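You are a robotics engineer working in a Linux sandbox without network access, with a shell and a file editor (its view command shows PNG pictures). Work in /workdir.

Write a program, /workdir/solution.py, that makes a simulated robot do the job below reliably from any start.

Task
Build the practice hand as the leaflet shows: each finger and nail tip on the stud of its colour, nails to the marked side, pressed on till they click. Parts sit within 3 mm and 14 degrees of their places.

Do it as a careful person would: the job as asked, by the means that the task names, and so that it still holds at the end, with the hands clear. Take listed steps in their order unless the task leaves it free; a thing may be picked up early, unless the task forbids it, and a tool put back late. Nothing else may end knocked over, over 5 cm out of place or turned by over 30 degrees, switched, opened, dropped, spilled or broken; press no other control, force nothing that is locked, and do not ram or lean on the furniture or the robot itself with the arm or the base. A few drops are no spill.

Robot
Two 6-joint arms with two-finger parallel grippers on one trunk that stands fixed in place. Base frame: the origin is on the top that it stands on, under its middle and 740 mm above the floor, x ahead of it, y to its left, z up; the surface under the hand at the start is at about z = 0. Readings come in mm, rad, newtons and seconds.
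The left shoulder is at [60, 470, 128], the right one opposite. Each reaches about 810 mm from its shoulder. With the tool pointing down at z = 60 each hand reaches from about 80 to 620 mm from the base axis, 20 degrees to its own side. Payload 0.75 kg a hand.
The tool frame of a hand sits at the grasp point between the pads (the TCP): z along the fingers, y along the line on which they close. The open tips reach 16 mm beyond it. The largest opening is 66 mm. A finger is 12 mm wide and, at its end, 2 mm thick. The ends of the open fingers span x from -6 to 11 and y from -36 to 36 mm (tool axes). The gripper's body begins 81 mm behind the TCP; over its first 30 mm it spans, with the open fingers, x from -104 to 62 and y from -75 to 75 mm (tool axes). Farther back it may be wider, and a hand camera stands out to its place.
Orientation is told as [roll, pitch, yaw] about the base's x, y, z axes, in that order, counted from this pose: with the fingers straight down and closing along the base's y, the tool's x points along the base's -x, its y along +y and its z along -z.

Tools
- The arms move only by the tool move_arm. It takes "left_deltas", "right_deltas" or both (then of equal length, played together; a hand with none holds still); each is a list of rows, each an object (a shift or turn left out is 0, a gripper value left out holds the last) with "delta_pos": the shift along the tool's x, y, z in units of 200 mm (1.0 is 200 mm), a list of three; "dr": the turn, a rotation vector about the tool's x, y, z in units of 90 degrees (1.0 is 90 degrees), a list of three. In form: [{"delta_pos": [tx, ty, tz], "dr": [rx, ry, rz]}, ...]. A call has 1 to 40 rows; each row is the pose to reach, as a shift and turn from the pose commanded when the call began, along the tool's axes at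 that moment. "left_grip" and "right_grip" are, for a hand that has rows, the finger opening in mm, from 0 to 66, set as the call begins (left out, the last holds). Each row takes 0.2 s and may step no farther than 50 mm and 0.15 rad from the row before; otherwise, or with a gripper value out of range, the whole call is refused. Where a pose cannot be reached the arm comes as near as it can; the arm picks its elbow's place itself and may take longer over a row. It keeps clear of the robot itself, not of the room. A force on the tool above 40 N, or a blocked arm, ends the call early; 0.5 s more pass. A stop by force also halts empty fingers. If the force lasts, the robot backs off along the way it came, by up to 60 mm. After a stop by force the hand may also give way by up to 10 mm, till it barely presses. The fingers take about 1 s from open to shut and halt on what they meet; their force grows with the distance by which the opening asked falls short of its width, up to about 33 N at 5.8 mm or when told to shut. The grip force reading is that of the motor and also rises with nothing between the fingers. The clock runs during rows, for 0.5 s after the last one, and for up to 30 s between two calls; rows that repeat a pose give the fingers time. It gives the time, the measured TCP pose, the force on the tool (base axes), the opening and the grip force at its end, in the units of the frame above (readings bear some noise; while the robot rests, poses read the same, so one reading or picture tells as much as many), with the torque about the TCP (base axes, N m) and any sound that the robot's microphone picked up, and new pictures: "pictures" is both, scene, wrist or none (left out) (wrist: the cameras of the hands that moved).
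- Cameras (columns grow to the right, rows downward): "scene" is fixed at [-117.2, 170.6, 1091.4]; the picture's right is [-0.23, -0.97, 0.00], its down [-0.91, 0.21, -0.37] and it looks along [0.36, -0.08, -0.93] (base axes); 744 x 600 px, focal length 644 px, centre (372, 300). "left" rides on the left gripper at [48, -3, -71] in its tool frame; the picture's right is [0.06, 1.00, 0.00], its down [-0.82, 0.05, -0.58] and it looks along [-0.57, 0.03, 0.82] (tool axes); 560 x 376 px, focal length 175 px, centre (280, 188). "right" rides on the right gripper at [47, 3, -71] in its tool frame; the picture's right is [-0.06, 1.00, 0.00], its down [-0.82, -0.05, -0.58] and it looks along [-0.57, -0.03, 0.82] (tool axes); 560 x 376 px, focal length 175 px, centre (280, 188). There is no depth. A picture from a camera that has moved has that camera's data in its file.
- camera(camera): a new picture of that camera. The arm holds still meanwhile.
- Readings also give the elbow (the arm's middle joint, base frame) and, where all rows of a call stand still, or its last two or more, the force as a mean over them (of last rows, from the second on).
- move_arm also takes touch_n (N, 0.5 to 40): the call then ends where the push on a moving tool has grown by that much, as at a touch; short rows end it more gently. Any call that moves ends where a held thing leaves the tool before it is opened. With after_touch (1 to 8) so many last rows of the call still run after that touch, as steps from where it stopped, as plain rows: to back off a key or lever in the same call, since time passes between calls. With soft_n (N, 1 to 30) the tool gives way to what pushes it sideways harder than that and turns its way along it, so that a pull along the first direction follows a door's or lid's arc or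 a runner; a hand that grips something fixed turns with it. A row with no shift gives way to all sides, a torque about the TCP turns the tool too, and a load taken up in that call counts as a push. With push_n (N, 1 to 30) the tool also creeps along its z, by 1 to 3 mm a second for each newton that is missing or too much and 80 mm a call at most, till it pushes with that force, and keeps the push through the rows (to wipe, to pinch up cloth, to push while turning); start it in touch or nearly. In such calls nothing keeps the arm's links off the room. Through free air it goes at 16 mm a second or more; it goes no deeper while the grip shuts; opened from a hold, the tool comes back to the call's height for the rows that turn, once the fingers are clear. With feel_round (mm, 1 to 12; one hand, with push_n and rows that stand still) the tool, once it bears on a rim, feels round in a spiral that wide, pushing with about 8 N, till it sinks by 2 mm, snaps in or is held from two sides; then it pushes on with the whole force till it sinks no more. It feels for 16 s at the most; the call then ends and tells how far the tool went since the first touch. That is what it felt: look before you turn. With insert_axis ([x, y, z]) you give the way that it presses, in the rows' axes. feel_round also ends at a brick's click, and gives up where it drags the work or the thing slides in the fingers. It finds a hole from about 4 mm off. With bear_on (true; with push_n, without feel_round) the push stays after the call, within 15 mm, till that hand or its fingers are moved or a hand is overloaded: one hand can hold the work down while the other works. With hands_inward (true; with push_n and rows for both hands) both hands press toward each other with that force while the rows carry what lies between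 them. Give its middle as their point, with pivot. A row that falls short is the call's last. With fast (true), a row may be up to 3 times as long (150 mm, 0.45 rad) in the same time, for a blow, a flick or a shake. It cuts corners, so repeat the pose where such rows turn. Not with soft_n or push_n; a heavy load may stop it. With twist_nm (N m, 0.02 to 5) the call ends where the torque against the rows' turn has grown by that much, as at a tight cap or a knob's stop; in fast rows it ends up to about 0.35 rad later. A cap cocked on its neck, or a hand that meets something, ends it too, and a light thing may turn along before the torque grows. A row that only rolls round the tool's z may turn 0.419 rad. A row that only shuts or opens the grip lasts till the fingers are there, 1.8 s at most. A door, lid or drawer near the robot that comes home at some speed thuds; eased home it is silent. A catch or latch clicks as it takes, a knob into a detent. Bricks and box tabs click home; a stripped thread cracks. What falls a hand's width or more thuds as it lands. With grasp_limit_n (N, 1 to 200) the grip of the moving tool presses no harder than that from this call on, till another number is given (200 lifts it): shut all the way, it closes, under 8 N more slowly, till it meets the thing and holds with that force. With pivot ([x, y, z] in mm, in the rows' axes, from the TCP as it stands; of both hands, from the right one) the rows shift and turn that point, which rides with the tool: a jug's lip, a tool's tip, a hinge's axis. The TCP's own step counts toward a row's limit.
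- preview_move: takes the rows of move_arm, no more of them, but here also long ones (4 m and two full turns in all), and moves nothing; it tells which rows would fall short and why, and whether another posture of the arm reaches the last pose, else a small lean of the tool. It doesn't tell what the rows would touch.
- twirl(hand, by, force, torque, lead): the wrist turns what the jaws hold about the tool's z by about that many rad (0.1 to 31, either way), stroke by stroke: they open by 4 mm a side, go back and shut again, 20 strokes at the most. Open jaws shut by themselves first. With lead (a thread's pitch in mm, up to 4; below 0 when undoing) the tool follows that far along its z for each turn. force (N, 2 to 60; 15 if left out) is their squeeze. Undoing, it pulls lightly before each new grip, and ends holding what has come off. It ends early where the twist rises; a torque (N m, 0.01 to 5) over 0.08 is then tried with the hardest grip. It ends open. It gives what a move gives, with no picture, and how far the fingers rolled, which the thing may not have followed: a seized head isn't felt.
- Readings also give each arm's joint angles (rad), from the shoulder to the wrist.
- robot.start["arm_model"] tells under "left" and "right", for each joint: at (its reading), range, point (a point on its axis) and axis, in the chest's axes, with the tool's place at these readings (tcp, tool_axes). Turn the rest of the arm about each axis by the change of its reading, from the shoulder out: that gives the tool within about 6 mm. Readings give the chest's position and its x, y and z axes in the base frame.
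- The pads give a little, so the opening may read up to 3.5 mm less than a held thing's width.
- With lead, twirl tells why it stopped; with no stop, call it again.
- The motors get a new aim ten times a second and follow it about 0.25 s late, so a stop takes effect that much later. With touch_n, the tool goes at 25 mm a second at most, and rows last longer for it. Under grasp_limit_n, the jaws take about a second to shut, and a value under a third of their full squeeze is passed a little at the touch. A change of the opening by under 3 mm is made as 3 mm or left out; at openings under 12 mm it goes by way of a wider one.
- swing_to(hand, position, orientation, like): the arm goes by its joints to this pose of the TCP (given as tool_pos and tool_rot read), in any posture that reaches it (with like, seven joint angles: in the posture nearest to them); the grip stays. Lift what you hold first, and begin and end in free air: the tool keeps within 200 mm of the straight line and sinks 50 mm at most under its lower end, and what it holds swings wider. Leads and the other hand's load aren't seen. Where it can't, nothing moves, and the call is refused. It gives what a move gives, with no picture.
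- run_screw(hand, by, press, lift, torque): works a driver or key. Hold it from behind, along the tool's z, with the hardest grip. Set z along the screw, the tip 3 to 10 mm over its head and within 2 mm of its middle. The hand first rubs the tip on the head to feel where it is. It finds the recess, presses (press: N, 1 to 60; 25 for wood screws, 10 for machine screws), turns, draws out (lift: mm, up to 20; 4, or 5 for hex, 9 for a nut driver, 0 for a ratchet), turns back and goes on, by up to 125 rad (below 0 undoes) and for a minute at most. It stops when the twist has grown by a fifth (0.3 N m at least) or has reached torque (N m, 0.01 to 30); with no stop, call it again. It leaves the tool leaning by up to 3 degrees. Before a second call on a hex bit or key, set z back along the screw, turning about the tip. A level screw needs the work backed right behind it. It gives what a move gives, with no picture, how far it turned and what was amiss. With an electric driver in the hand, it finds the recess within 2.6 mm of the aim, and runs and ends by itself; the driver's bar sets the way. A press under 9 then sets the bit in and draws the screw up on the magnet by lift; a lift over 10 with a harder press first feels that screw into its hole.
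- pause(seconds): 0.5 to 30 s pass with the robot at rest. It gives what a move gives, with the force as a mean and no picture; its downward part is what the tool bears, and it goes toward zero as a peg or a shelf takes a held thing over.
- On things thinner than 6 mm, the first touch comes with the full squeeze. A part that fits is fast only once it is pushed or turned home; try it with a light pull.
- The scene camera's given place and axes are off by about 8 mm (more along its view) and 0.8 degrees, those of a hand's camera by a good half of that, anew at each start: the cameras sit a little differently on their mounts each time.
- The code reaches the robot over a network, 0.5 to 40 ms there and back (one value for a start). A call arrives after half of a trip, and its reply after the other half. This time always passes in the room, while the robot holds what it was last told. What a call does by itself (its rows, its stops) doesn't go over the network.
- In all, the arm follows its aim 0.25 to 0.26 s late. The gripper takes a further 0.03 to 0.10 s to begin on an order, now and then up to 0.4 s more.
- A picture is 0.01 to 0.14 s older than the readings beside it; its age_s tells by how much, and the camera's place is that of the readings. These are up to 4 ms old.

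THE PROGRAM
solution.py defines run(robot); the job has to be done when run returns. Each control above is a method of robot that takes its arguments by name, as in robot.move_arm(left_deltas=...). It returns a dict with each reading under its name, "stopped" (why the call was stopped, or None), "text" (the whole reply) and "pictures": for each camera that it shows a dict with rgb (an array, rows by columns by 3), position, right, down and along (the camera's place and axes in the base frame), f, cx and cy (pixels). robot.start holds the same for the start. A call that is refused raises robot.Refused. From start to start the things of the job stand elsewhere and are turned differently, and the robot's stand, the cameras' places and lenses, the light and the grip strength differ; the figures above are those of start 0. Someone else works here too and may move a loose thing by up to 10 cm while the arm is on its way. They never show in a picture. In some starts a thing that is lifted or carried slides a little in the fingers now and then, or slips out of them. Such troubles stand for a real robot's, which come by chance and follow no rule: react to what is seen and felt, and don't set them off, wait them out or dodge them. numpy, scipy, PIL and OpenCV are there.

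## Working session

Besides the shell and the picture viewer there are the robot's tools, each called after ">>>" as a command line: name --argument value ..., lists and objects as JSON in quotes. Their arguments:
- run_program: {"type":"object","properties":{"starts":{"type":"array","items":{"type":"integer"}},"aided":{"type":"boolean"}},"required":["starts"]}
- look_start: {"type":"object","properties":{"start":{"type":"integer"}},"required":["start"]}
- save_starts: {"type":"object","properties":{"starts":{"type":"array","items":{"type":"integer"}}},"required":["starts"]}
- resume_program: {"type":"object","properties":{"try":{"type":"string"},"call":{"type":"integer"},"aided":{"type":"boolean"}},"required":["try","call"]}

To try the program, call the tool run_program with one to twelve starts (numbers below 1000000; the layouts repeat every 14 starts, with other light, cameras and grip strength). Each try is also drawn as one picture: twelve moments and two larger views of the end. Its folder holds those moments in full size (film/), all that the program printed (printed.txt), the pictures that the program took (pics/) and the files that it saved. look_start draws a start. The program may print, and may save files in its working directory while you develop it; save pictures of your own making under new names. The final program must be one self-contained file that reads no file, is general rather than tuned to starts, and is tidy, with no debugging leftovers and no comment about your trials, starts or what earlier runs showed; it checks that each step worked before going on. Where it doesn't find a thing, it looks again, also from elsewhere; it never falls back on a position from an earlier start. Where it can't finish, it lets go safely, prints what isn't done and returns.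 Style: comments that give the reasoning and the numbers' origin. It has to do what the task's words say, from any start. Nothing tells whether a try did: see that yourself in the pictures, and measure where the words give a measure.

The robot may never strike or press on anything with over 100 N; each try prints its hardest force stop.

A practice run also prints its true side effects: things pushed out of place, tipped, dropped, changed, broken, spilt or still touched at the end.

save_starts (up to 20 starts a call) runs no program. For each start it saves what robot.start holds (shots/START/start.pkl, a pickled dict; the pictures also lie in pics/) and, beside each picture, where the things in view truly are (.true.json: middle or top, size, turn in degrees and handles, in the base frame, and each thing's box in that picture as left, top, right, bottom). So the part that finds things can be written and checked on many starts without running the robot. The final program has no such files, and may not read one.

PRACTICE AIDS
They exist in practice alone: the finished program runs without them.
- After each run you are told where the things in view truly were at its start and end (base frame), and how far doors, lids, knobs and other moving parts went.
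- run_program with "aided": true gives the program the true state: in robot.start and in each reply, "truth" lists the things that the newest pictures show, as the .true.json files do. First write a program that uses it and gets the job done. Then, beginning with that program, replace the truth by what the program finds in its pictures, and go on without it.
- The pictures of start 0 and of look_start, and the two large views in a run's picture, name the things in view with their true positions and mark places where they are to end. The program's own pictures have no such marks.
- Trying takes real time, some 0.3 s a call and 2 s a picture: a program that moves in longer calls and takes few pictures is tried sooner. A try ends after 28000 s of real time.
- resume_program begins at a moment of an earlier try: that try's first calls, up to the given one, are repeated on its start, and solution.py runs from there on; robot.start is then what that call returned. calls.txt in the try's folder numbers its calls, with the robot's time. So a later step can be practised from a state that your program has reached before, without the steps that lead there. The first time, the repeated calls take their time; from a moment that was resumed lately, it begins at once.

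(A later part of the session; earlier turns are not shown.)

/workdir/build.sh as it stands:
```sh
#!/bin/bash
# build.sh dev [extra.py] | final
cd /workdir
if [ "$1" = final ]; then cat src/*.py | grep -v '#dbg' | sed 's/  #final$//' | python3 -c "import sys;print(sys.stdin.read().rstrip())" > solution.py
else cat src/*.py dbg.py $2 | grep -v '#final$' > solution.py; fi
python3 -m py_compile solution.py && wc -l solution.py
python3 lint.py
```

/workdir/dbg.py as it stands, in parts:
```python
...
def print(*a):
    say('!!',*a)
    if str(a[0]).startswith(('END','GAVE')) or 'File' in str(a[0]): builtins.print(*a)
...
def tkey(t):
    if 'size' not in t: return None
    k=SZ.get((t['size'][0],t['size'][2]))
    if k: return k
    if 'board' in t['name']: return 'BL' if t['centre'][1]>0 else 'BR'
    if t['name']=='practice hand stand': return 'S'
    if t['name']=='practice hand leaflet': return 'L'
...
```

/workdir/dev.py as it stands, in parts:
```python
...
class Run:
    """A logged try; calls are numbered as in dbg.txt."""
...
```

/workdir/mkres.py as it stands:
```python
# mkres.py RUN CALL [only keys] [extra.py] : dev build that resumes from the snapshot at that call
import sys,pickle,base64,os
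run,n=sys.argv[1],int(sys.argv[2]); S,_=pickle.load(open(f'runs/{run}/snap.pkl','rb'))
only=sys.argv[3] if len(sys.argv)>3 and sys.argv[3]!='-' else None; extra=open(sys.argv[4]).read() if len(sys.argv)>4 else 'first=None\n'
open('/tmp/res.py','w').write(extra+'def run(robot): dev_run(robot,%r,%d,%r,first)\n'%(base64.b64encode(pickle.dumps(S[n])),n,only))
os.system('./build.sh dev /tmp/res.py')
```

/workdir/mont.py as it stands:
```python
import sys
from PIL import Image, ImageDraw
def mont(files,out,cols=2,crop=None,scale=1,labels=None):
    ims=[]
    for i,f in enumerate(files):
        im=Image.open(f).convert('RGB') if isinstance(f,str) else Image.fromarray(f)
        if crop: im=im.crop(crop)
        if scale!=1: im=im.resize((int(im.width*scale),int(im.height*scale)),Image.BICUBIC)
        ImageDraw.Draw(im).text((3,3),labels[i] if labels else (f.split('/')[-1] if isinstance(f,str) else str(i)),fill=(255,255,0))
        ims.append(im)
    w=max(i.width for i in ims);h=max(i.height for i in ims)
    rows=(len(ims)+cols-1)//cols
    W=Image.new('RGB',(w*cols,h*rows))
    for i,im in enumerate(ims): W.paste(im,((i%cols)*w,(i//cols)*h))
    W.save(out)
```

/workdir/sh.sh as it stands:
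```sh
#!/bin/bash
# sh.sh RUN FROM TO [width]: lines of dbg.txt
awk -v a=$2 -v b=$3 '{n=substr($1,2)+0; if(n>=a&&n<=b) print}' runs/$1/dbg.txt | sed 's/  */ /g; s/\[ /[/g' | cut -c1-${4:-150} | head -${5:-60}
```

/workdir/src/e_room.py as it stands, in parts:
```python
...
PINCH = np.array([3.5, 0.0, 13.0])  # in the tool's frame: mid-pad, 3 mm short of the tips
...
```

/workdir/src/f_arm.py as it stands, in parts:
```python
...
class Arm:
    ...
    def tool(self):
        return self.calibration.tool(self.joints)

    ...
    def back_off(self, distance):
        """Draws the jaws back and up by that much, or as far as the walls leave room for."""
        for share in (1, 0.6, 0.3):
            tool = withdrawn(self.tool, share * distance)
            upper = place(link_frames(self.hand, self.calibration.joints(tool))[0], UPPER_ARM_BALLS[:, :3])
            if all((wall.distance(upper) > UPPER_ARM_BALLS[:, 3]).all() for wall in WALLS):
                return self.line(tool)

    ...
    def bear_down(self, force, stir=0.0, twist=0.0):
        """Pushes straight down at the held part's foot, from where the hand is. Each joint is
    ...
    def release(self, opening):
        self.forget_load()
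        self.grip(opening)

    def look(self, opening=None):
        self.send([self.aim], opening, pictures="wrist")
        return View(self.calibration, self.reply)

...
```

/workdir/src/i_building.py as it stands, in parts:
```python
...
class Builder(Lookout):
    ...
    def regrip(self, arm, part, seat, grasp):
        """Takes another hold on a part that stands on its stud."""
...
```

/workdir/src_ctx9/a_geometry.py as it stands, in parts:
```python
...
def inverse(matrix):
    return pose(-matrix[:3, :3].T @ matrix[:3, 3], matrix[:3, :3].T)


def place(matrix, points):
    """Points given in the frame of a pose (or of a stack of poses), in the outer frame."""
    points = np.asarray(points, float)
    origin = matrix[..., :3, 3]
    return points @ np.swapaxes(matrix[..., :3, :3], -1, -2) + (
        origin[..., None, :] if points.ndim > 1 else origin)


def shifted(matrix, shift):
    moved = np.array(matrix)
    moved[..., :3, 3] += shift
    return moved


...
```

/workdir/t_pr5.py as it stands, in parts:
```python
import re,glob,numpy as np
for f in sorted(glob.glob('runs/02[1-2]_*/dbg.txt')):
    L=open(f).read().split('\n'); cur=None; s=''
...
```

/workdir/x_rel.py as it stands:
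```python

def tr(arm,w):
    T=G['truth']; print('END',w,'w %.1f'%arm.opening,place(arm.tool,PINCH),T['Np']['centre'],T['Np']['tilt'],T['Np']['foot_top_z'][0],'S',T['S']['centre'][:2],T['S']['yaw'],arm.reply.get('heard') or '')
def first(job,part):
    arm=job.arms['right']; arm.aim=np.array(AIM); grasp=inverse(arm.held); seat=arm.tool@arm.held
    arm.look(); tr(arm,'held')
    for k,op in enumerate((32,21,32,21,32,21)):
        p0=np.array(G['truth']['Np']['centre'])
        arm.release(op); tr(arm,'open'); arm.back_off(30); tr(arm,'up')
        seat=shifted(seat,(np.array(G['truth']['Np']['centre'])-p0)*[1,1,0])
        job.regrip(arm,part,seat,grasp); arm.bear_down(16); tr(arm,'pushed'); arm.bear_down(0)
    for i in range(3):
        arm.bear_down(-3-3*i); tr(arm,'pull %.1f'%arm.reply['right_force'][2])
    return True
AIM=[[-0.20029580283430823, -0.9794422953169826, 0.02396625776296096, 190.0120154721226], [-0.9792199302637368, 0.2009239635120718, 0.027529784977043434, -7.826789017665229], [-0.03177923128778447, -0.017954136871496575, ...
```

>>> run_program --starts '[54,55,50,53,44,47]' --aided true

```text
start 54: the program ran to its end; ended at 1049 s after 599 calls; force stops 0; side effects: none; picture: runs/026_start54/film.png
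truly, at the start (base frame, mm): practice hand stand middle [209.0, 11.0, 57.0], turned -178.0 degrees; practice thumb middle [120.0, 213.0, 35.0], turned -90.0 degrees; nail tip middle [206.0, -245.0, 36.0], turned -99.0 degrees; yellow banded finger middle [218.0, 347.0, 8.0], turned -88.0 degrees; nail tip middle [65.0, -214.0, 34.0], turned -69.0 degrees; green banded finger middle [245.0, 293.0, 47.0], turned -110.0 degrees; nail tip middle [224.0, -314.0, 9.0], turned -59.0 degrees; blue banded finger middle [147.0, 150.0, 8.0], turned -92.0 degrees; nail tip middle [214.0, -156.0, 34.0], turned -144.0 degrees; purple banded finger middle [205.0, 213.0, 37.0], turned 86.0 degrees; nail tip middle [60.0, -154.0, 6.0], turned 117.0 degrees; practice hand parts board middle [154.0, -223.0, 10.0], turned -69.0 degrees; practice hand parts board middle [165.0, 253.0, 10.0], turned -90.0 degrees; towel middle [420.0, 779.0, 20.0], its own corners [[342.0, 677.0, 22.0], [396.0, 792.0, 2.0], [340.0, 905.0, 8.0], [535.0, 748.0, 3.0]], 36% lying open
truly, at the end (base frame, mm): practice hand stand middle [210.0, 11.0, 57.0], turned -178.0 degrees; practice thumb middle [267.0, 13.0, 90.0], turned -179.0 degrees; nail tip middle [267.0, 13.0, 121.0], turned -179.0 degrees; yellow banded finger middle [237.0, 12.0, 131.0], turned -178.0 degrees; nail tip middle [237.0, 12.0, 167.0], turned -180.0 degrees; green banded finger middle [214.0, 11.0, 136.0], turned 178.0 degrees; nail tip middle [213.0, 11.0, 177.0], turned 179.0 degrees; blue banded finger middle [191.0, 10.0, 133.0], turned -177.0 degrees; nail tip middle [191.0, 11.0, 171.0], turned -178.0 degrees; purple banded finger middle [168.0, 10.0, 126.0], turned -177.0 degrees; nail tip middle [168.0, 10.0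, 156.0], turned -179.0 degrees; practice hand parts board middle [165.0, 254.0, 10.0], turned -90.0 degrees; practice hand parts board middle [160.0, -233.0, 10.0], turned -66.0 degrees; practice hand leaflet middle [490.0, 115.0, 133.0], turned -82.0 degrees
END calls 599 real 1251 cpu 96 mounted 10 failures 0

start 55: the program ran to its end; ended at 1347 s after 736 calls; force stops 0; side effects: none; picture: runs/026_start55/film.png
truly, at the start (base frame, mm): practice hand stand middle [253.0, -2.0, 57.0], turned -134.0 degrees; practice thumb middle [294.0, 332.0, 10.0], turned -136.0 degrees; nail tip middle [231.0, -91.0, 9.0], turned -76.0 degrees; yellow banded finger middle [199.0, 202.0, 42.0], turned -57.0 degrees; nail tip middle [35.0, -208.0, 7.0], turned 177.0 degrees; green banded finger middle [242.0, 281.0, 47.0], turned -112.0 degrees; nail tip middle [251.0, -384.0, 7.0], turned -77.0 degrees; nail tip middle [305.0, -204.0, 19.0], turned 61.0 degrees; purple banded finger middle [232.0, 335.0, 8.0], turned -91.0 degrees; practice hand parts board middle [167.0, -219.0, 10.0], turned -93.0 degrees; towel middle [420.0, 779.0, 20.0], its own corners [[343.0, 677.0, 22.0], [397.0, 792.0, 2.0], [340.0, 905.0, 8.0], [535.0, 748.0, 3.0]], 36% lying open; practice hand parts board middle [161.0, 243.0, 10.0], turned -92.0 degrees
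truly, at the end (base frame, mm): practice hand stand middle [253.0, -2.0, 57.0], turned -134.0 degrees; practice thumb middle [293.0, 40.0, 90.0], turned -133.0 degrees; nail tip middle [292.0, 40.0, 121.0], turned -136.0 degrees; yellow banded finger middle [272.0, 18.0, 131.0], turned -139.0 degrees; nail tip middle [271.0, 18.0, 167.0], turned -132.0 degrees; green banded finger middle [256.0, 2.0, 136.0], turned -135.0 degrees; nail tip middle [255.0, 2.0, 177.0], turned -135.0 degrees; blue banded finger middle [240.0, -15.0, 133.0], turned -135.0 degrees; nail tip middle [239.0, -15.0, 171.0], turned -139.0 degrees; purple banded finger middle [224.0, -32.0, 126.0], turned -135.0 degrees; nail tip middle [224.0, -31.0, 156.0], turned -133.0 degrees; practice hand parts board middle [160.0, 229.0, 10.0], turned -93.0 degrees; practice hand parts board middle [170.0, -203.0, 10.0], turned -92.0 degrees; practice hand leaflet middle [474.0, 17.0, 133.0], turned -94.0 degrees
END calls 736 real 1599 cpu 145 mounted 10 failures 2

start 50: the program ran to its end; ended at 1487 s after 806 calls; force stops 0; side effects: none; picture: runs/026_start50/film.png
truly, at the start (base frame, mm): practice hand stand middle [148.0, 6.0, 57.0], turned -100.0 degrees; practice thumb middle [20.0, 213.0, 35.0], turned -90.0 degrees; nail tip middle [105.0, -257.0, 36.0], turned -120.0 degrees; yellow banded finger middle [105.0, 213.0, 42.0], turned -55.0 degrees; nail tip middle [199.0, -183.0, 7.0], turned 12.0 degrees; green banded finger middle [126.0, 349.0, 9.0], turned -99.0 degrees; nail tip middle [111.0, -311.0, 9.0], turned 93.0 degrees; blue banded finger middle [55.0, 352.0, 8.0], turned 94.0 degrees; nail tip middle [137.0, -78.0, 7.0], turned 94.0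 degrees; purple banded finger middle [210.0, 196.0, 7.0], turned -14.0 degrees; nail tip middle [118.0, -113.0, 6.0], turned 78.0 degrees; practice hand parts board middle [65.0, -217.0, 10.0], turned -90.0 degrees; towel middle [320.0, 779.0, 20.0], its own corners [[242.0, 677.0, 22.0], [296.0, 792.0, 2.0], [240.0, 905.0, 8.0], [435.0, 748.0, 3.0]], 36% lying open; practice hand leaflet middle [381.0, 72.0, 133.0], turned -102.0 degrees
truly, at the end (base frame, mm): practice hand stand middle [144.0, 8.0, 57.0], turned -96.0 degrees; practice thumb middle [151.0, 65.0, 90.0], turned -98.0 degrees; nail tip middle [151.0, 65.0, 121.0], turned -96.0 degrees; yellow banded finger middle [148.0, 35.0, 131.0], turned -101.0 degrees; nail tip middle [147.0, 34.0, 168.0], turned -98.0 degrees; green banded finger middle [145.0, 12.0, 136.0], turned -97.0 degrees; nail tip middle [145.0, 12.0, 177.0], turned -93.0 degrees; blue banded finger middle [142.0, -11.0, 133.0], turned -100.0 degrees; nail tip middle [142.0, -11.0, 171.0], turned -96.0 degrees; purple banded finger middle [140.0, -34.0, 126.0], turned -97.0 degrees; nail tip middle [140.0, -35.0, 156.0], turned -96.0 degrees; practice hand leaflet middle [381.0, 72.0, 133.0], turned -102.0 degrees; practice hand parts board middle [66.0, 238.0, 10.0], turned -90.0 degrees; practice hand parts board middle [59.0, -224.0, 10.0], turned -94.0 degrees
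END calls 806 real 1802 cpu 177 mounted 10 failures 0

start 53: the program ran to its end; ended at 1536 s after 818 calls; force stops 0; side effects: none; picture: runs/026_start53/film.png
truly, at the start (base frame, mm): practice hand stand middle [164.0, 28.0, 57.0], turned 75.0 degrees; practice thumb middle [169.0, 365.0, 10.0], turned 92.0 degrees; nail tip middle [205.0, -257.0, 36.0], turned -120.0 degrees; yellow banded finger middle [245.0, 156.0, 8.0], turned 96.0 degrees; nail tip middle [235.0, -337.0, 7.0], turned 59.0 degrees; green banded finger middle [317.0, 222.0, 9.0], turned 22.0 degrees; nail tip middle [165.0, -177.0, 35.0], turned -30.0 degrees; blue banded finger middle [301.0, 179.0, 8.0], turned 8.0 degrees; nail tip middle [208.0, -115.0, 7.0], turned 89.0 degrees; purple banded finger middle [125.0, 354.0, 16.0], turned -161.0 degrees; nail tip middle [23.0, -262.0, 6.0], turned 159.0 degrees; practice hand parts board middle [165.0, -217.0, 10.0], turned -90.0 degrees; towel middle [420.0, 779.0, 20.0], its own corners [[342.0, 677.0, 22.0], [396.0, 792.0, 2.0], [340.0, 905.0, 8.0], [535.0, 748.0, 3.0]], 36% lying open; practice hand parts board middle [165.0, 253.0, 10.0], turned -90.0 degrees
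truly, at the end (base frame, mm): practice hand stand middle [164.0, 28.0, 57.0], turned 75.0 degrees; practice thumb middle [148.0, -28.0, 90.0], turned 76.0 degrees; nail tip middle [149.0, -28.0, 121.0], turned 76.0 degrees; yellow banded finger middle [156.0, 1.0, 131.0], turned 75.0 degrees; nail tip middle [157.0, 1.0, 167.0], turned 76.0 degrees; green banded finger middle [162.0, 24.0, 136.0], turned 73.0 degrees; nail tip middle [163.0, 24.0, 177.0], turned 76.0 degrees; blue banded finger middle [168.0, 46.0, 133.0], turned 76.0 degrees; nail tip middle [169.0, 45.0, 171.0], turned 75.0 degrees; purple banded finger middle [175.0, 68.0, 126.0], turned 69.0 degrees; nail tip middle [175.0, 68.0, 156.0], turned 68.0 degrees; practice hand parts board middle [161.0, 257.0, 10.0], turned -89.0 degrees; practice hand parts board middle [167.0, -234.0, 10.0], turned -91.0 degrees; practice hand leaflet middle [454.0, 24.0, 133.0], turned -84.0 degrees
END calls 818 real 1801 cpu 161 mounted 10 failures 1

start 44: the program ran to its end; ended at 1419 s after 767 calls; force stops 0; side effects: none; picture: runs/026_start44/film.png
truly, at the start (base frame, mm): practice hand stand middle [147.0, -27.0, 57.0], turned -82.0 degrees; practice thumb middle [63.0, 184.0, 35.0], turned -96.0 degrees; nail tip middle [5.0, -204.0, 8.0], turned 11.0 degrees; yellow banded finger middle [51.0, 112.0, 8.0], turned -87.0 degrees; nail tip middle [54.0, -220.0, 34.0], turned -93.0 degrees; green banded finger middle [196.0, 251.0, 47.0], turned -116.0 degrees; nail tip middle [119.0, -170.0, 8.0], turned 101.0 degrees; blue banded finger middle [-14.0, 283.0, 8.0], turned -18.0 degrees; nail tip middle [227.0, -170.0, 7.0], turned 95.0 degrees; purple banded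 finger middle [262.0, 301.0, 7.0], turned 33.0 degrees; nail tip middle [-20.0, -296.0, 6.0], turned 157.0 degrees; towel middle [370.0, 729.0, 20.0], its own corners [[293.0, 627.0, 22.0], [347.0, 742.0, 2.0], [290.0, 855.0, 8.0], [485.0, 698.0, 3.0]], 36% lying open; practice hand parts board middle [132.0, -265.0, 10.0], turned -93.0 degrees
truly, at the end (base frame, mm): practice hand stand middle [147.0, -27.0, 57.0], turned -82.0 degrees; practice thumb middle [139.0, 30.0, 90.0], turned -85.0 degrees; nail tip middle [138.0, 30.0, 121.0], turned -83.0 degrees; yellow banded finger middle [143.0, 0.0, 131.0], turned -77.0 degrees; nail tip middle [143.0, 0.0, 167.0], turned -83.0 degrees; green banded finger middle [146.0, -23.0, 136.0], turned -81.0 degrees; nail tip middle [146.0, -23.0, 177.0], turned -85.0 degrees; blue banded finger middle [149.0, -45.0, 133.0], turned -83.0 degrees; nail tip middle [149.0, -45.0, 171.0], turned -84.0 degrees; purple banded finger middle [153.0, -68.0, 126.0], turned -77.0 degrees; nail tip middle [152.0, -68.0, 156.0], turned -75.0 degrees; practice hand parts board middle [138.0, -279.0, 10.0], turned -99.0 degrees; practice hand parts board middle [126.0, 210.0, 10.0], turned -95.0 degrees; practice hand leaflet middle [419.0, -73.0, 133.0], turned -93.0 degrees
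END calls 767 real 1703 cpu 137 mounted 10 failures 0

start 47: the program ran to its end; ended at 1700 s after 953 calls; force stops 0; side effects: none; picture: runs/026_start47/film.png
truly, at the start (base frame, mm): practice hand stand middle [188.0, -30.0, 57.0], turned 102.0 degrees; practice thumb middle [30.0, 123.0, 10.0], turned -180.0 degrees; nail tip middle [31.0, -207.0, 8.0], turned 27.0 degrees; yellow banded finger middle [214.0, 99.0, 8.0], turned -96.0 degrees; nail tip middle [35.0, -274.0, 8.0], turned 172.0 degrees; green banded finger middle [155.0, 301.0, 9.0], turned 87.0 degrees; nail tip middle [187.0, -362.0, 9.0], turned 90.0 degrees; blue banded finger middle [106.0, 92.0, 8.0], turned -105.0 degrees; nail tip middle [245.0, -227.0, 34.0], turned -165.0 degrees; purple banded finger middle [37.0, 292.0, 8.0], turned -180.0 degrees; nail tip middle [287.0, -175.0, 6.0], turned -161.0 degrees; towel middle [420.0, 729.0, 20.0], its own corners [[342.0, 627.0, 22.0], [396.0, 742.0, 2.0], [340.0, 855.0, 8.0], [535.0, 698.0, 3.0]], 36% lying open; practice hand parts board middle [165.0, -267.0, 10.0], turned -90.0 degrees; tray middle [170.0, 717.0, 11.0], turned -90.0 degrees; practice hand parts board middle [165.0, 203.0, 10.0], turned -90.0 degrees
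truly, at the end (base frame, mm): practice hand stand middle [187.0, -26.0, 57.0], turned 102.0 degrees; practice thumb middle [200.0, -82.0, 90.0], turned 102.0 degrees; nail tip middle [200.0, -82.0, 121.0], turned 104.0 degrees; yellow banded finger middle [193.0, -53.0, 131.0], turned 105.0 degrees; nail tip middle [193.0, -53.0, 167.0], turned 102.0 degrees; green banded finger middle [188.0, -30.0, 136.0], turned 101.0 degrees; nail tip middle [188.0, -30.0, 177.0], turned 99.0 degrees; blue banded finger middle [183.0, -8.0, 133.0], turned 100.0 degrees; nail tip middle [183.0, -8.0, 171.0], turned 108.0 degrees; purple banded finger middle [178.0, 15.0, 126.0], turned 99.0 degrees; nail tip middle [178.0, 15.0, 156.0], turned 97.0 degrees; practice hand parts board middle [181.0, -265.0, 10.0], turned -93.0 degrees; practice hand parts board middle [166.0, 206.0, 10.0], turned -89.0 degrees
END calls 953 real 1936 cpu 188 mounted 10 failures 1
```

```bash
cd /workdir && export OMP_NUM_THREADS=1 OPENBLAS_NUM_THREADS=1 && cat > t_sum.py <<'E'
# t_sum.py RUNPREFIX : setbacks, sounds, high forces, stand moves
from dev import *
import re
for d in sorted(glob.glob('runs/%s_*'%sys.argv[1])):
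    R=Run(d[5:]); print('==',d[5:])
    for l in open(d+'/dbg.txt'):
        if ('!!' in l and 'END' not in l and 'All ten' not in l) or ('>>' in l and 'heard: snap\n' not in l) or 'regrip' in l: print('  ',re.sub(' +',' ',l.strip())[:140])
    hi=[(i+1,o['tag'],int(np.linalg.norm(o[o['hand']+'_force']))) for i,o in enumerate(R.L) if np.linalg.norm(o[o['hand']+'_force'])>(27 if o['tag'].startswith('mount') else 17)]
    if hi: print('   force',hi[:8])
    prev=None; mv=[]
    for i,o in enumerate(R.L):
        S=[t for t in o.get('truth') or [] if tkey(t)=='S']
        if S:
            c=np.r_[S[0]['centre'][:2],S[0]['yaw']]
            if prev is not None and abs(c-prev).max()>1.5 and abs(c-prev).max()<300: mv.append((i+1,o['tag'],(c-prev).astype(int).tolist()))
            prev=c
    if mv: print('   stand',mv[:8])
E
python3 t_sum.py 026 | cut -c1-260 | head -50
```

```text
== 026_start44
== 026_start47
   #60 !! The red finger: it is not where it was.
   stand [(518, 'mount Fp', [-1, 2, 1])]
== 026_start50
   force [(125, 'slide', 17), (713, 'mount Nb', 29), (715, 'mount Nb', 29)]
   stand [(519, 'mount Ny', [-3, 2, 3])]
== 026_start53
   #595 >> right heard: thud | stopped in row 20 : the held thing left the tool
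   #595 !! The blue nail tip: the right arm stopped in row 20 (right hand): the held thing left the tool; the commanded pose is now the measure
   #795 regrip w=13.2 [0.4 0.4 0.6] [-0.5 -0.1 0.6] F [ 0.4 0.3 -0.6] t=1498 TRUE [-1.5 1.4 5.5] tilt 8 yaw 0
   #810 regrip w=13.2 [ 0. -0.2 0.3] [-0.1 -0.1 0.2] F [1. 6.2 2.2] t=1518 TRUE [-0. -0.3 5.5] tilt 1 yaw -6
   force [(801, 'mount Np', 27), (803, 'mount Np', 29)]
== 026_start54
== 026_start55
   #64 !! The red finger: it is not where it was.
   #71 !! The red finger: it is not where it was.
```

```bash
cd /workdir && ./sh.sh 026_start53 770 818 140 60 | grep -v wiggle; echo; ./sh.sh 026_start50 505 524 140 24 | grep -v wiggle; echo; ./sh.sh 026_start50 700 720 140 24 | grep -v wiggle
```

```text
#775 above [-1.3 0.6 13.5] [0.3 0.3 -0. ] F [-0.7 -1.2 -1.4] t=1472 TRUE [-2.5 1.1 15.5] tilt 3 yaw -2
#776 touch [-1. -0.2 8. ] [0.1 0.2 0.1] F [2.2 9.4 2.7] t=1473 TRUE [-1.5 1.4 9.5] tilt 3 yaw -2
#777 step [-0.7 -0.1 7.6] [-0.1 0.4 0.1] F [-1. -3.2 5.1] t=1474 TRUE [-1.5 1.4 9.5] tilt 3 yaw -2
#778 step [-1.3 -0.6 5.5] [-0.1 0.7 -0.1] F [-0.8 -3. 2.6] t=1476 TRUE [-3.2 -0.1 7.5] tilt 12 yaw -2
#779 step [-1.1 -0.5 5.1] [-0.1 0.7 -0.1] F [0.9 4.1 7.7] t=1478 TRUE [-3.2 -0.1 6.5] tilt 12 yaw -2
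#780 pushed 16 [-0.4 -0.1 3.9] [-0.1 0.7 0.1] F [2.2 8.1 19.1] t=1479 TRUE [-3.2 -0.1 5.5] tilt 13 yaw -2
#781 pushed 22 [-1.4 -0.2 1.9] [-0.1 1. 0. ] F [1.8 6.2 22.9] t=1481 TRUE [-4.1 -0.3 4.5] tilt 16 yaw -2
#782 turned [-1. -0.8 1.3] [-1.4 0.9 6.5] F [1.2 5.7 11.3] t=1482 TRUE [-4.1 -0.3 5.5] tilt 16 yaw 2
#783 pushed 22 [-1.4 -0.6 1.2] [-1.4 0.9 6.6] F [1.7 6.1 24.1] t=1484 TRUE [-4.1 -0.3 5.5] tilt 16 yaw 2
#784 turned [-1.4 0.1 0.6] [1.1 0.9 -6.6] F [0.2 4.3 12.7] t=1486 TRUE [-4.1 -0.3 5.5] tilt 16 yaw -8
#785 pushed 22 [-1.7 0.1 0.6] [1. 0.9 -6.7] F [1.1 4.8 24.2] t=1487 TRUE [-4.1 -0.3 5.5] tilt 16 yaw -8
#786 turned [-1.5 -0.5 0.3] [-0.2 1. -0.3] F [0.4 4. 9.7] t=1489 TRUE [-4.1 -0.3 5.5] tilt 16 yaw -2
#787 pushed 28 [-4.4 -0.1 -7.9] [-0.1 2.3 -0.3] F [1.5 8.1 23.7] t=1490 TRUE [-3.2 -0.1 4.5] tilt 9 yaw 0
#789 held -0.11 w 12.8 foot [-7.1 0.5 -6.8] turn [-0.2 -2.1 -0.2] [-1.1 1.5 -5. ] tilt -9 yaw 1
#795 regrip w=13.2 [0.4 0.4 0.6] [-0.5 -0.1 0.6] F [0.4 0.3 -0.6] t=1498 TRUE [-1.5 1.4 5.5] tilt 8 yaw 0
#796 pushed 16 [0. 0.8 -0.3] [-0.5 -0. 0.6] F [1.1 7.3 20.2] t=1500 TRUE [-1.5 1.4 5.5] tilt 9 yaw 0
#797 pushed 22 [-0.4 0.9 -0.5] [-0.5 0.1 0.7] F [-0.2 4.7 22. ] t=1502 TRUE [-1.5 1.4 4.5] tilt 9 yaw 0
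#798 turned [-0.6 0.3 -1. ] [-1.5 0.3 6.5] F [0.3 2.2 9.2] t=1503 TRUE [-1.8 2.4 4.5] tilt 10 yaw 0
#799 pushed 22 [-1. 0.5 -1.1] [-1.6 0.4 6.5] F [2.8 7.4 23.9] t=1505 TRUE [-2.7 2.1 4.5] tilt 10 yaw 0
#800 turned [-0.5 1.4 -1.8] [1.1 0.3 -6.7] F [-0.5 -2.1 5.6] t=1506 TRUE [-1.5 1.4 4.5] tilt 9 yaw -11
#801 pushed 22 [-0.6 1.5 -1.9] [1. 0.4 -6.7] F [2. 7.3 26.7] t=1508 TRUE [-1.5 1.4 4.5] tilt 9 yaw -11
#802 turned [-0.6 1. -2.1] [-0.1 0.3 -0.4] F [0.5 6. 12.5] t=1509 TRUE [-1.8 2.4 4.5] tilt 10 yaw -6
#803 pushed 28 [-1.6 1. -2.7] [-0.1 0.5 -0.4] F [2.8 7.4 28.7] t=1511 TRUE [-2.7 2.1 4.5] tilt 11 yaw -6
#810 regrip w=13.2 [0. -0.2 0.3] [-0.1 -0.1 0.2] F [1. 6.2 2.2] t=1518 TRUE [-0. -0.3 5.5] tilt 1 yaw -6
#811 >> right heard: snap
#811 pushed 16 [-0.6 -0.2 -4.9] [-0.2 0.2 0.1] F [1. 6.1 16. ] t=1520 TRUE [-1. -0.5 -0.5] tilt 1 yaw -6
#814 MOUNTED Np TRUE [-0. -0.3 0.5] tilt 0 yaw -6 real t=1791
#816 overview 0.98 moved [0.4 -0.2 0. ] -0.0 [170.8 35. 0. ] 75.0 ERR [-0.9 0.6 0. ] -0.4
#818 !! All ten parts have clicked home.
#818 !! END calls 818 real 1801 cpu 161 mounted 10 failures 1

#511 above [0.7 1. 12.1] [0.1 -0.3 -0.1] F [-0.9 -2.8 -1.5] t=924 TRUE [1.8 1.6 13. ] tilt 4 yaw 0
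#512 touch [-1.2 0.4 9. ] [-0. 0.5 -0.1] F [2.4 9.8 3.7] t=924 TRUE [1. 0.4 10. ] tilt 5 yaw 0
#513 step [-0.6 0.6 7.4] [0.1 0.5 0. ] F [-1.1 0.3 4.7] t=926 TRUE [1. 0.4 8. ] tilt 5 yaw 0
#514 step [-0.7 0.6 7.1] [0.1 0.5 0. ] F [0.6 3.5 7.3] t=927 TRUE [1. 0.4 8. ] tilt 5 yaw 0
#515 step [-0.5 0.6 4.6] [0.1 0.4 0.1] F [-0.1 -1.8 4.8] t=929 TRUE [1. 0.4 5. ] tilt 5 yaw 0
#516 step [-0.6 0.7 4.5] [0.1 0.4 0.1] F [1.6 3.7 7.5] t=931 TRUE [1. 0.4 5. ] tilt 5 yaw 0
#517 >> right heard: snap
#517 pushed 16 [0.1 -0.3 -0.7] [0.1 -0. 0. ] F [1.7 6.1 15.7] t=932 TRUE [1. 0.4 0. ] tilt 5 yaw 0
#520 MOUNTED Ny TRUE [1.3 -0.2 1. ] tilt 4 yaw 0 real t=1139
#522 overview 0.97 moved [-0.9 -3.2 0. ] 3.1 [142.5 -0.5 0. ] -96.8 ERR [1. -0.5 0. ] 0.1
#522 == inspect Ng

#700 held 0.76 w 14.4 foot [0.4 -0.2 0.6] turn [0. -1.6 0. ] [0.1 -0.4 -0.4] tilt -4 yaw -2
#700 stand 0.77 moved [-0.9 0.1 0. ] -0.0 [142.8 0.1 0. ] -96.7 ERR [0.3 -0.2 0. ] 0.2
#700 seat [-0.1 -0.2 -0. ]
#700 aim [0. 0. 0.]
#705 above [0.3 -0.7 13.5] [-0.4 0. -0.1] F [0.3 -2.8 -3.2] t=1310 TRUE [0.7 -0.7 12.5] tilt 7 yaw 0
#706 touch [-0. 1.1 6.4] [-0. 0.3 -0.1] F [0.6 3.6 8.1] t=1310 TRUE [0.5 1.3 5.5] tilt 6 yaw 0
#707 step [0.5 0.9 5.3] [-0. 0.4 -0.1] F [0.6 2. 6.3] t=1312 TRUE [1.5 1.4 4.5] tilt 6 yaw 0
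#708 pushed 16 [-0.1 0. 3.5] [0. 0.4 -0.2] F [1.4 7.9 18.2] t=1313 TRUE [1.5 1.4 3.5] tilt 6 yaw 0
#709 pushed 22 [-0. 0.2 3. ] [0.1 0.6 -0.2] F [1.5 8. 23.4] t=1315 TRUE [1.5 1.4 2.5] tilt 6 yaw 0
#710 turned [-0. 0.2 2.6] [0.7 0.5 6.5] F [-0.2 3.2 8.5] t=1316 TRUE [1.5 1.4 2.5] tilt 5 yaw 4
#711 pushed 22 [0.4 0.1 2.5] [0.7 0.7 6.4] F [1.9 6.6 22.6] t=1318 TRUE [1.6 0.5 2.5] tilt 6 yaw 4
#712 turned [0.5 -0.4 1.6] [-0.3 1. -6.5] F [1.5 6.3 11.3] t=1320 TRUE [1.6 0.5 1.5] tilt 6 yaw -6
#713 pushed 22 [0.7 -0.3 1.3] [-0.2 1.2 -6.6] F [2.4 10.8 26.9] t=1321 TRUE [1.6 0.5 1.5] tilt 6 yaw -6
#714 >> right heard: snap
#714 turned [0.5 -0.1 -0.5] [0.4 1.1 -0.2] F [0.6 4.7 9. ] t=1323 TRUE [1.6 0.5 0.5] tilt 5 yaw 0
#715 pushed 28 [0.8 -0.5 -1.7] [0.3 1.1 -0.2] F [1.6 9.6 27.8] t=1324 TRUE [1.7 -0.5 -0.5] tilt 3 yaw 0
#718 MOUNTED Nb TRUE [0.7 -0.7 0.5] tilt 2 yaw 0 real t=1621
#720 overview 1.03 moved [0.9 -0.2 0. ] 0.0 [142.5 -0.8 0. ] -96.7 ERR [1.2 -0.4 0. ] 0.3
#720 == inspect Np
```

```bash
cd /workdir && python3 - <<'E'
s=open('x_rel.py').read(); aim=s[s.index('AIM='):]
open('x_rel.py','w').write('''
def tr(arm,w):
    T=G['truth']; print('END',w,'w %.1f'%arm.opening,place(arm.tool,PINCH),T['Np']['centre'],T['Np']['tilt'],T['Np']['foot_top_z'],T['Fp']['foot_top_z'],'S',T['S']['centre'][:2],T['S']['yaw'],T['S']['tilt'],arm.reply.get('heard') or '',arm.clicked); arm.clicked=False
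def first(job,part):
    arm=job.arms['right']; arm.aim=np.array(AIM); grasp=inverse(arm.held); seat=arm.tool@arm.held
    p0=np.array([190,-15,156.])
    arm.release(21); arm.back_off(45); arm.look(); tr(arm,'up')
    seat=shifted(seat,(np.array(G['truth']['Np']['centre'])-p0)*[1,1,0])
    job.regrip(arm,part,seat,grasp); tr(arm,'regrip')
    for f in (2,6,16,0,-4,0,16,-6,0,16,-8,0,4,16,-10,0,4,16,0):
        arm.bear_down(f); tr(arm,'push %d %.1f'%(f,arm.reply['right_force'][2]))
    return True
'''+aim)
E
python3 mkres.py 023_start49 764 - x_rel.py
```

```text
2349 solution.py
```

>>> resume_program --try "023_start49" --call 777 --aided true

```text
start 49: the program ran to its end; ended at 1353 s after 28 calls; force stops 0; side effects: hand tip little is still touched; picture: runs/027_start49/film.png
truly, at the start (base frame, mm): practice hand stand middle [199.0, 26.0, 57.0], turned -103.0 degrees; practice thumb middle [112.0, 202.0, 35.0], turned -94.0 degrees; nail tip middle [303.0, -284.0, 8.0], turned -5.0 degrees; yellow banded finger middle [264.0, 325.0, 8.0], turned 89.0 degrees; nail tip middle [268.0, -112.0, 7.0], turned 79.0 degrees; green banded finger middle [242.0, 273.0, 47.0], turned -114.0 degrees; nail tip middle [27.0, -211.0, 8.0], turned 158.0 degrees; blue banded finger middle [24.0, 196.0, 8.0], turned -19.0 degrees; nail tip middle [181.0, -340.0, 8.0], turned -81.0 degrees; purple banded finger middle [128.0, 336.0, 7.0], turned 95.0 degrees; nail tip middle [162.0, -177.0, 33.0], turned -65.0 degrees; towel middle [420.0, 779.0, 20.0], its own corners [[342.0, 677.0, 22.0], [396.0, 792.0, 2.0], [340.0, 905.0, 8.0], [535.0, 748.0, 3.0]], 36% lying open; practice hand parts board middle [159.0, 238.0, 10.0], turned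 -94.0 degrees; practice hand parts board middle [165.0, -217.0, 10.0], turned -90.0 degrees; tray middle [170.0, 767.0, 11.0], turned -90.0 degrees
truly, at the end (base frame, mm): practice hand stand middle [197.0, 24.0, 57.0], turned -105.0 degrees; practice thumb middle [212.0, 79.0, 90.0], turned -108.0 degrees; nail tip middle [211.0, 79.0, 121.0], turned -104.0 degrees; yellow banded finger middle [204.0, 50.0, 131.0], turned -105.0 degrees; nail tip middle [203.0, 50.0, 167.0], turned -105.0 degrees; nail tip middle [197.0, 28.0, 177.0], turned -102.0 degrees; blue banded finger middle [192.0, 6.0, 133.0], turned -107.0 degrees; nail tip middle [191.0, 6.0, 171.0], turned -104.0 degrees; purple banded finger middle [185.0, -17.0, 126.0], turned -107.0 degrees; nail tip middle [185.0, -17.0, 156.0], turned -103.0 degrees; practice hand parts board middle [157.0, -224.0, 10.0], turned -95.0 degrees; practice hand parts board middle [175.0, 213.0, 10.0], turned -95.0 degrees; practice hand leaflet middle [482.0, -5.0, 133.0], turned -74.0 degrees
D push 2 3.6 w 13.2 [189.3 -20.3 147.6] [185.0, -17.0, 158.0] 2 [140.0, 175.0] [104.0, 148.0] S [196.0, 24.0] -105.0 0  False
END push 6 8.3 w 13.2 [189.  -19.9 145.7] [185.0, -17.0, 156.0] 2 [138.0, 173.0] [104.0, 148.0] S [196.0, 24.0] -105.0 0  False
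END push 16 19.5 w 13.2 [188.8 -19.9 145.2] [185.0, -17.0, 155.0] 1 [138.0, 173.0] [104.0, 148.0] S [196.0, 24.0] -105.0 0  False
END push 0 -0.4 w 13.2 [188.9 -19.9 145.4] [185.0, -17.0, 156.0] 1 [138.0, 173.0] [104.0, 148.0] S [196.0, 24.0] -105.0 0  False
END push -4 -7.4 w 13.2 [189.  -19.8 145.6] [185.0, -16.0, 156.0] 1 [138.0, 173.0] [104.0, 148.0] S [196.0, 24.0] -105.0 0  False
END push 0 -2.4 w 13.2 [188.9 -19.9 145.7] [185.0, -17.0, 156.0] 1 [138.0, 174.0] [104.0, 148.0] S [197.0, 24.0] -105.0 0  False
END push 16 20.7 w 13.2 [188.9 -19.9 145.3] [185.0, -17.0, 155.0] 1 [138.0, 173.0] [104.0, 148.0] S [197.0, 24.0] -105.0 0  False
END push -6 -9.0 w 13.2 [189.2 -20.2 146.4] [185.0, -17.0, 156.0] 1 [139.0, 174.0] [104.0, 148.0] S [197.0, 24.0] -105.0 0  False
END push 0 -1.7 w 13.2 [189.1 -20.2 146.6] [185.0, -17.0, 157.0] 1 [139.0, 174.0] [104.0, 148.0] S [197.0, 24.0] -105.0 0  False
END push 16 17.2 w 13.2 [188.8 -20.3 145.4] [185.0, -17.0, 155.0] 1 [138.0, 173.0] [104.0, 148.0] S [196.0, 24.0] -105.0 0  False
END push -8 -9.3 w 13.2 [189. -20. 146.] [185.0, -17.0, 156.0] 1 [138.0, 174.0] [104.0, 148.0] S [197.0, 24.0] -105.0 0  False
END push 0 -1.5 w 13.2 [189.  -20.1 146.2] [185.0, -17.0, 156.0] 1 [139.0, 174.0] [104.0, 148.0] S [197.0, 24.0] -105.0 0  False
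END push 4 7.0 w 13.2 [189.  -20.  145.4] [185.0, -17.0, 156.0] 2 [138.0, 173.0] [104.0, 148.0] S [196.0, 24.0] -105.0 0  False
END push 16 16.4 w 13.2 [188.9 -20.1 145.1] [185.0, -17.0, 155.0] 2 [138.0, 173.0] [104.0, 148.0] S [196.0, 24.0] -105.0 0  False
END push -10 -8.9 w 13.2 [188.9 -20.2 147.8] [185.0, -17.0, 158.0] 2 [140.0, 176.0] [104.0, 148.0] S [197.0, 24.0] -105.0 0  False
END push 0 -2.4 w 13.2 [188.9 -20.3 148.1] [185.0, -17.0, 158.0] 2 [141.0, 176.0] [104.0, 148.0] S [197.0, 24.0] -105.0 0  False
END push 4 8.5 w 13.2 [188.9 -20.3 147.9] [185.0, -17.0, 158.0] 2 [140.0, 176.0] [104.0, 148.0] S [197.0, 24.0] -105.0 0  False
END push 16 15.9 w 13.2 [189.2 -20.4 145.3] [185.0, -17.0, 155.0] 2 [138.0, 173.0] [104.0, 148.0] S [197.0, 24.0] -105.0 0  False
END push 0 -3.2 w 13.2 [189.2 -20.4 145.5] [185.0, -17.0, 156.0] 2 [138.0, 173.0] [104.0, 148.0] S [197.0, 24.0] -105.0 0  False
END calls 28 real 77 cpu 1 mounted 9 failures 0
```

```bash
cd /workdir; ./build.sh final; awk 'length>115{print FILENAME":"FNR": "length}' solution.py | head -40; cat src/b_view.py
```

```text
2185 solution.py
solution.py:865: 122
solution.py:1360: 121
solution.py:1721: 119
solution.py:1737: 117
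solution.py:1748: 128
solution.py:1808: 124
solution.py:1830: 117
solution.py:1996: 121
solution.py:2075: 124
# --------------------------------------------------------------------------------------
# Pictures, and the calibration of the arms from them
# --------------------------------------------------------------------------------------

class Calibration:
    """How one arm truly stands when its motors read given angles.

    The error is described by 17 numbers: a zero offset for each joint, a shift and a tilt
    of the arm's base, and a shift and a turn of the camera on its mount.
    """

    # Likely size of each number: the readings are "2 to 6 degrees and some millimetres"
    # off, mostly in the wrist; a camera sits about 4 mm and 0.5 degrees off its given place.
    SPREAD = np.r_[np.array([0.7, 0.5, 0.5, 3, 3, 3]) * DEG, 2, 2, 1.5, 0.3 * DEG, 0.3 * DEG,
                   3, 3, 3, [0.4 * DEG] * 3]

    def __init__(self, hand, given_mount):
        self.hand, self.given_mount = hand, given_mount
        self.table_chroma = np.zeros(2)
        self.set(np.zeros(17))

    def set(self, scaled):
        self.scaled = np.array(scaled)
        numbers = self.scaled * self.SPREAD
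        foot = SHOULDER[self.hand] * [1, 1, 0]
        self.offsets = numbers[:6]
        self.base = pose(foot + numbers[6:9], turn([*numbers[9:11], 0])) @ pose(-foot)
        self.mount = shifted(self.given_mount @ pose(rotation=turn(numbers[14:])), numbers[11:14])

    def frames(self, joints):
        return [self.base @ frame for frame in link_frames(self.hand, joints + self.offsets)]

    def tool(self, joints):
        return self.base @ link_frames(self.hand, joints + self.offsets)[3]

    def joints(self, tool):
        return wrap(solve_joints(self.hand, inverse(self.base) @ tool) - self.offsets)


def log_chroma(rgb, blur):
    """log(R/G) and log(B/G), which shade and exposure leave nearly alone, and brightness."""
    smooth = cv2.GaussianBlur(rgb.astype(np.float32), (0, 0), blur) + 3
    return np.log(smooth[..., ::2] / smooth[..., 1:2]), smooth.max(2)


def sample(image, pixels):
    """An image's values at (n, 2) or (n, m, 2) pixel positions; (0, 0) is its corner.
    Masks are kept as bytes to save memory, and come out from 0 to 1."""
    grid = np.asarray(pixels, np.float32).reshape(len(pixels), -1, 2) - 0.5
    values = cv2.remap(image, grid[..., 0], grid[..., 1], cv2.INTER_LINEAR,
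                       borderMode=cv2.BORDER_REPLICATE)
    values = values / np.float32(255) if image.dtype == np.uint8 else values
    return values.reshape(np.shape(pixels)[:-1] + image.shape[2:])


class View:
    """One picture of a hand camera, with the arm's joints and opening at that moment."""

    def __init__(self, calibration, reply):
        picture = reply["pictures"][calibration.hand]
        self.calibration, self.rgb = calibration, picture["rgb"]
        self.focal, self.centre = picture["f"], np.array([picture["cx"], picture["cy"]])
        self.size = np.array(self.rgb.shape[1::-1])
        self.opening = reply[calibration.hand + "_grip_width"]
        self.joints = solve_joints(calibration.hand,
                                   read_camera(picture) @ inverse(calibration.given_mount))
        self.raw_chroma, self.brightness = log_chroma(self.rgb, 0.6)
        self.update()

    @property
    def chroma(self):
        """Counted from the table's colour, which takes out the camera's colour cast."""
        return self.raw_chroma - self.calibration.table_chroma.astype(np.float32)

    def update(self):
        """Takes over the calibration as it now stands."""
        self.tool = self.calibration.tool(self.joints)
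        self.camera = self.tool @ self.calibration.mount
        self.eye = self.camera[:3, 3]
        self.masks = {}
        return self

    def project(self, points, camera=None):
        camera = self.camera if camera is None else camera
        local = (points - camera[:3, 3]) @ camera[:3, :3]
        return self.centre + self.focal * local[..., :2] / np.maximum(local[..., 2:], 3.0)

    def local_rays(self, pixels):
        flat = (np.asarray(pixels, float) - self.centre) / self.focal
        rays = np.concatenate([flat, np.ones_like(flat[..., :1])], -1)
        return rays / np.linalg.norm(rays, axis=-1, keepdims=True)

    def rays(self, pixels):
        return self.local_rays(pixels) @ self.camera[:3, :3].T

    def on_plane(self, pixels, height):
        """Where the rays through these pixels meet the level plane at that height."""
        rays = self.rays(pixels)
        return self.eye + rays * (height - self.eye[2]) / np.minimum(rays[..., 2:], -0.02)


# The boards, measured in the hand cameras' pictures; their frame is on the table.
BOARD_HALF, BOARD_TOP = np.array([120.0, 85.0]), 20.0
BOARD_HOLES = np.array([[-45, -40], [40, -40], [0, 40], [80, 40], [-80, 40]], float)
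WOOD = np.array([0.26, -0.19], np.float32)  # chroma, counted from the table's
# The corners of the wide open fingers' ends in the tool's frame, as the cameras see them.
TIP_CORNERS = np.array([[x, y, 16.2] for y in (-33, 33) for x in (8.6, -1.6)])


def table_chroma(views):
    """The table's colour: of the two commonest ones below the hand, the less red one."""
    grid = np.mgrid[2:150:3, 2:558:3][::-1].reshape(2, -1).T
    values = []
    for view in views:
        x, y, _ = view.on_plane(grid, 0.0).T
        inside = grid[(x > -40) & (x < 330) & (abs(y) < 380)]
        values.append(view.raw_chroma[inside[:, 1], inside[:, 0]][
            view.brightness[inside[:, 1], inside[:, 0]] > 70])
    values = np.concatenate(values)
    # Table and wood are told apart as the pair of colours that lies WOOD apart.
    counts, edges, _ = np.histogram2d(*values.T, bins=120, range=[[-0.6, 0.6]] * 2)
    counts = cv2.GaussianBlur(counts, (0, 0), 2.5)
    paired = counts * np.roll(counts, -np.round(WOOD * 100).astype(int), (0, 1))
    peak = edges[list(np.unravel_index(paired.argmax(), paired.shape))]
    return np.median(values[np.linalg.norm(values - peak, axis=1) < 0.07], 0)


def tip_corners(views):
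    """Pixels of TIP_CORNERS. The fingers are what stays dark in all the pictures."""
    bright = np.percentile([view.brightness for view in views], 85, axis=0).astype(np.float32)
    box = np.ones((9, 9), np.uint8)
    low, high = cv2.erode(bright, box), cv2.dilate(bright, box)
    dark = np.where(high - low > 45, (high + low) / 2, 100) - bright
    dark = (cv2.resize(dark, None, fx=4, fy=4, interpolation=cv2.INTER_CUBIC) > 0)
    dark = cv2.morphologyEx(dark.astype(np.uint8), cv2.MORPH_OPEN, box)
    outlines = cv2.findContours(dark, cv2.RETR_EXTERNAL, cv2.CHAIN_APPROX_NONE)[0]
    points = (np.concatenate([o[:, 0] for o in outlines if len(o) > 1000]) + 0.5) / 4
    expected = views[0].project(TIP_CORNERS, views[0].calibration.given_mount)
    corners = []
    for upper, inward in zip(expected[::2], (1, -1)):
        near = points[np.linalg.norm(points - upper, axis=1) < 28]
        offsets = points - near[np.argmax(near @ [0.4 * inward, -1])]
        across, down = -inward * offsets[:, 0], offsets[:, 1]
        # From the upper corner, one long edge runs outward; the finger's end runs some
        # 15 px down to the lower corner, where the other long edge begins.
        lines = []
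        for edge in ((across > 5) & (across < 50) & (abs(down - 0.37 * across) < 9),
                     (down > 2.5) & (down < 11) & (across < 1.5) & (across > -8),
                     (down > 22) & (down < 75) & (abs(across + 9 - 0.38 * down) < 9)):
            fit = cv2.fitLine(points[edge].astype(np.float32), cv2.DIST_HUBER, 0.3, 0.01, 0.01)
            dx, dy, x, y = fit.ravel()
            lines.append([dy, -dx, dy * x - dx * y])
        corners += [np.linalg.solve(pair[:, :2], pair[:, 2])
                    for pair in (np.array(lines[:2]), np.array(lines[1:]))]
    return np.array(corners)


def board_edges(view):
    """Pixels where a board borders on the table, as {hand: pixels} by the board's side."""
    chroma = view.chroma
    woodiness = cv2.GaussianBlur(chroma @ (WOOD / (WOOD @ WOOD)), (0, 0), 0.5)
    wood = (woodiness > 0.5) & (chroma[..., 1] < -0.08) & (view.brightness > 35)
    wood = cv2.morphologyEx(wood.astype(np.uint8), cv2.MORPH_OPEN, np.ones((3, 3), np.uint8))
    green, found = view.rgb[..., 1].astype(np.float32), {}
    for outline in cv2.findContours(wood, cv2.RETR_EXTERNAL, cv2.CHAIN_APPROX_NONE)[0]:
        points = outline[:, 0] + 0.5
        if cv2.contourArea(outline) < 600:
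            continue
        # The floor and the furniture are wooden too, but lie farther off and spread wider.
        flat = view.on_plane(points, BOARD_TOP)
        x, y, _ = middle = np.median(flat, 0)
        if not (-60 < x < 400 and 60 < abs(y) < 450
                and np.percentile(np.linalg.norm(flat - middle, axis=1), 85) < 240):
            continue
        along = np.roll(points, -4, 0) - np.roll(points, 4, 0)
        outward = along[:, ::-1] * [-1, 1] / (np.linalg.norm(along, axis=1)[:, None] + 1e-6)
        steps = np.arange(-3, 4.1, 0.5)
        lines = points[:, None] + steps[:, None] * outward[:, None]
        profile = sample(woodiness, lines)
        inner, outer = profile[:, :2].mean(1), profile[:, -2:].mean(1)
        share = (profile - outer[:, None]) / np.maximum(inner - outer, 0.1)[:, None]
        edge = points + (steps[0] + 0.5 * (share.clip(0, 1).sum(1) - 0.5))[:, None] * outward
        good = ((np.linalg.norm(sample(chroma, lines[:, 0]) - WOOD, axis=1) < 0.16)
                & (np.linalg.norm(sample(chroma, lines[:, -1]), axis=1) < 0.09)
                & (sample(green, lines[:, -1]) > 0.75 * sample(green, lines[:, 0]))
                & (abs(edge - view.size / 2) < view.size / 2 - 6).all(1))
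        hand = "left" if y > 0 else "right"
        if good.sum() > max(40, 3 * len(found.get(hand, ()))):
            found[hand] = edge[good][::3]
    return found


def outline_distance(rays, camera, board):
    """Angle by which rays (in the camera's frame) pass outside a board's outline."""
    local = inverse(board) @ camera
    eye, rays = local[:3, 3], rays @ local[:3, :3].T
    normals = []
    for axis, sign in itertools.product((0, 1), (1, -1)):
        beyond = sign * eye[axis] - BOARD_HALF[axis]
        # A side that faces the camera shows its lower edge, one that faces away its upper.
        normal = np.array([0.0, 0.0, -beyond])
        normal[axis] = sign * (eye[2] - (0.0 if beyond > 0 else BOARD_TOP))
        normals.append(unit(normal))
    return (rays @ np.array(normals).T).max(1)


def outlines_in(views):
    """(view, the board's side, pixels) for each board that shows in each view."""
    return [(view, side, pixels) for view in views for side, pixels in board_edges(view).items()]


def fit_outlines(outlines, boards, tolerance, tips=None, firmness=0.3):
    """One robust fit of the boards' poses; tolerance is in pixels. The calibrations in
    tips, {calibration: tip_corners}, are fitted too. Firmness holds the boards to their
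    given poses in what the pictures leave open. Returns the boards and the cost."""
    tips = tips or {}
    outlines = [(view, side, view.local_rays(pixels)) for view, side, pixels in outlines if side in boards]
    if not outlines:
        return boards, np.inf
    joints, lens, split = np.array([view.joints for view, _, _ in outlines]), outlines[0][0], 17 * len(tips)

    def moved(numbers):
        shifts = numbers[split:].reshape(-1, 3) * [10, 10, 0.1]
        return {side: board @ flat_pose(*shift) for (side, board), shift in zip(boards.items(), shifts)}

    def residuals(numbers):
        rest, cameras, frames = [numbers[:split], firmness * numbers[split:]], {}, moved(numbers)
        for i, (calibration, corners) in enumerate(tips.items()):
            calibration.set(numbers[17 * i:17 * i + 17])
            cameras[calibration] = calibration.tool(joints) @ calibration.mount
            rest.append(2 * (lens.project(TIP_CORNERS, calibration.mount) - corners).ravel())
        miss = lens.focal / tolerance * np.concatenate([
            outline_distance(rays, cameras[view.calibration][i] if tips else view.camera, frames[side])
            for i, (view, side, rays) in enumerate(outlines)])
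        # Cauchy's loss; neighbouring pixels err together, hence the low weight.
        return np.concatenate([0.7 * np.sign(miss) * np.sqrt(np.log1p(miss ** 2))] + rest)

    start = np.concatenate([calibration.scaled for calibration in tips] + [np.zeros(3 * len(boards))])
    result = least_squares(residuals, start, max_nfev=25, ftol=1e-4)
    residuals(result.x)
    return moved(result.x), result.cost


def calibrate(calibrations, views):
    """Fits the arms' errors and the boards' places to the boards' outlines in all views.

    Returns {hand: the board's pose}, or nothing if a board was not found.
    """
    tips, boards = {}, {}
    for hand, calibration in calibrations.items():
        own = [view for view in views if view.calibration is calibration]
        calibration.table_chroma, tip = table_chroma(own), {calibration: tip_corners(own)}
        outlines = [outline for outline in outlines_in(view.update() for view in own) if outline[1] == hand]
        if len(outlines) < 3:
            return {}
        x, y, _ = np.concatenate([view.on_plane(pixels, BOARD_TOP) for view, _, pixels in outlines]).mean(0)
        trials = []
        for yaw in (0.0, np.pi / 3, -np.pi / 3):
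            calibration.set(np.zeros(17))
            board = {hand: flat_pose(x, y, yaw)}
            for tolerance in (15, 4):
                board, cost = fit_outlines(outlines, board, tolerance, tip)
            trials.append((cost, board, calibration.scaled))
        _, board, scaled = min(trials, key=lambda trial: trial[0])
        calibration.set(scaled)
        boards.update(fit_outlines(outlines, board, 1.0, tip)[0])
        tips.update(tip)
    outlines = outlines_in(view.update() for view in views)
    for tolerance in (3.0, 0.6):
        boards, _ = fit_outlines(outlines, boards, tolerance, tips)
    for view in views:
        view.update()
    return boards
```

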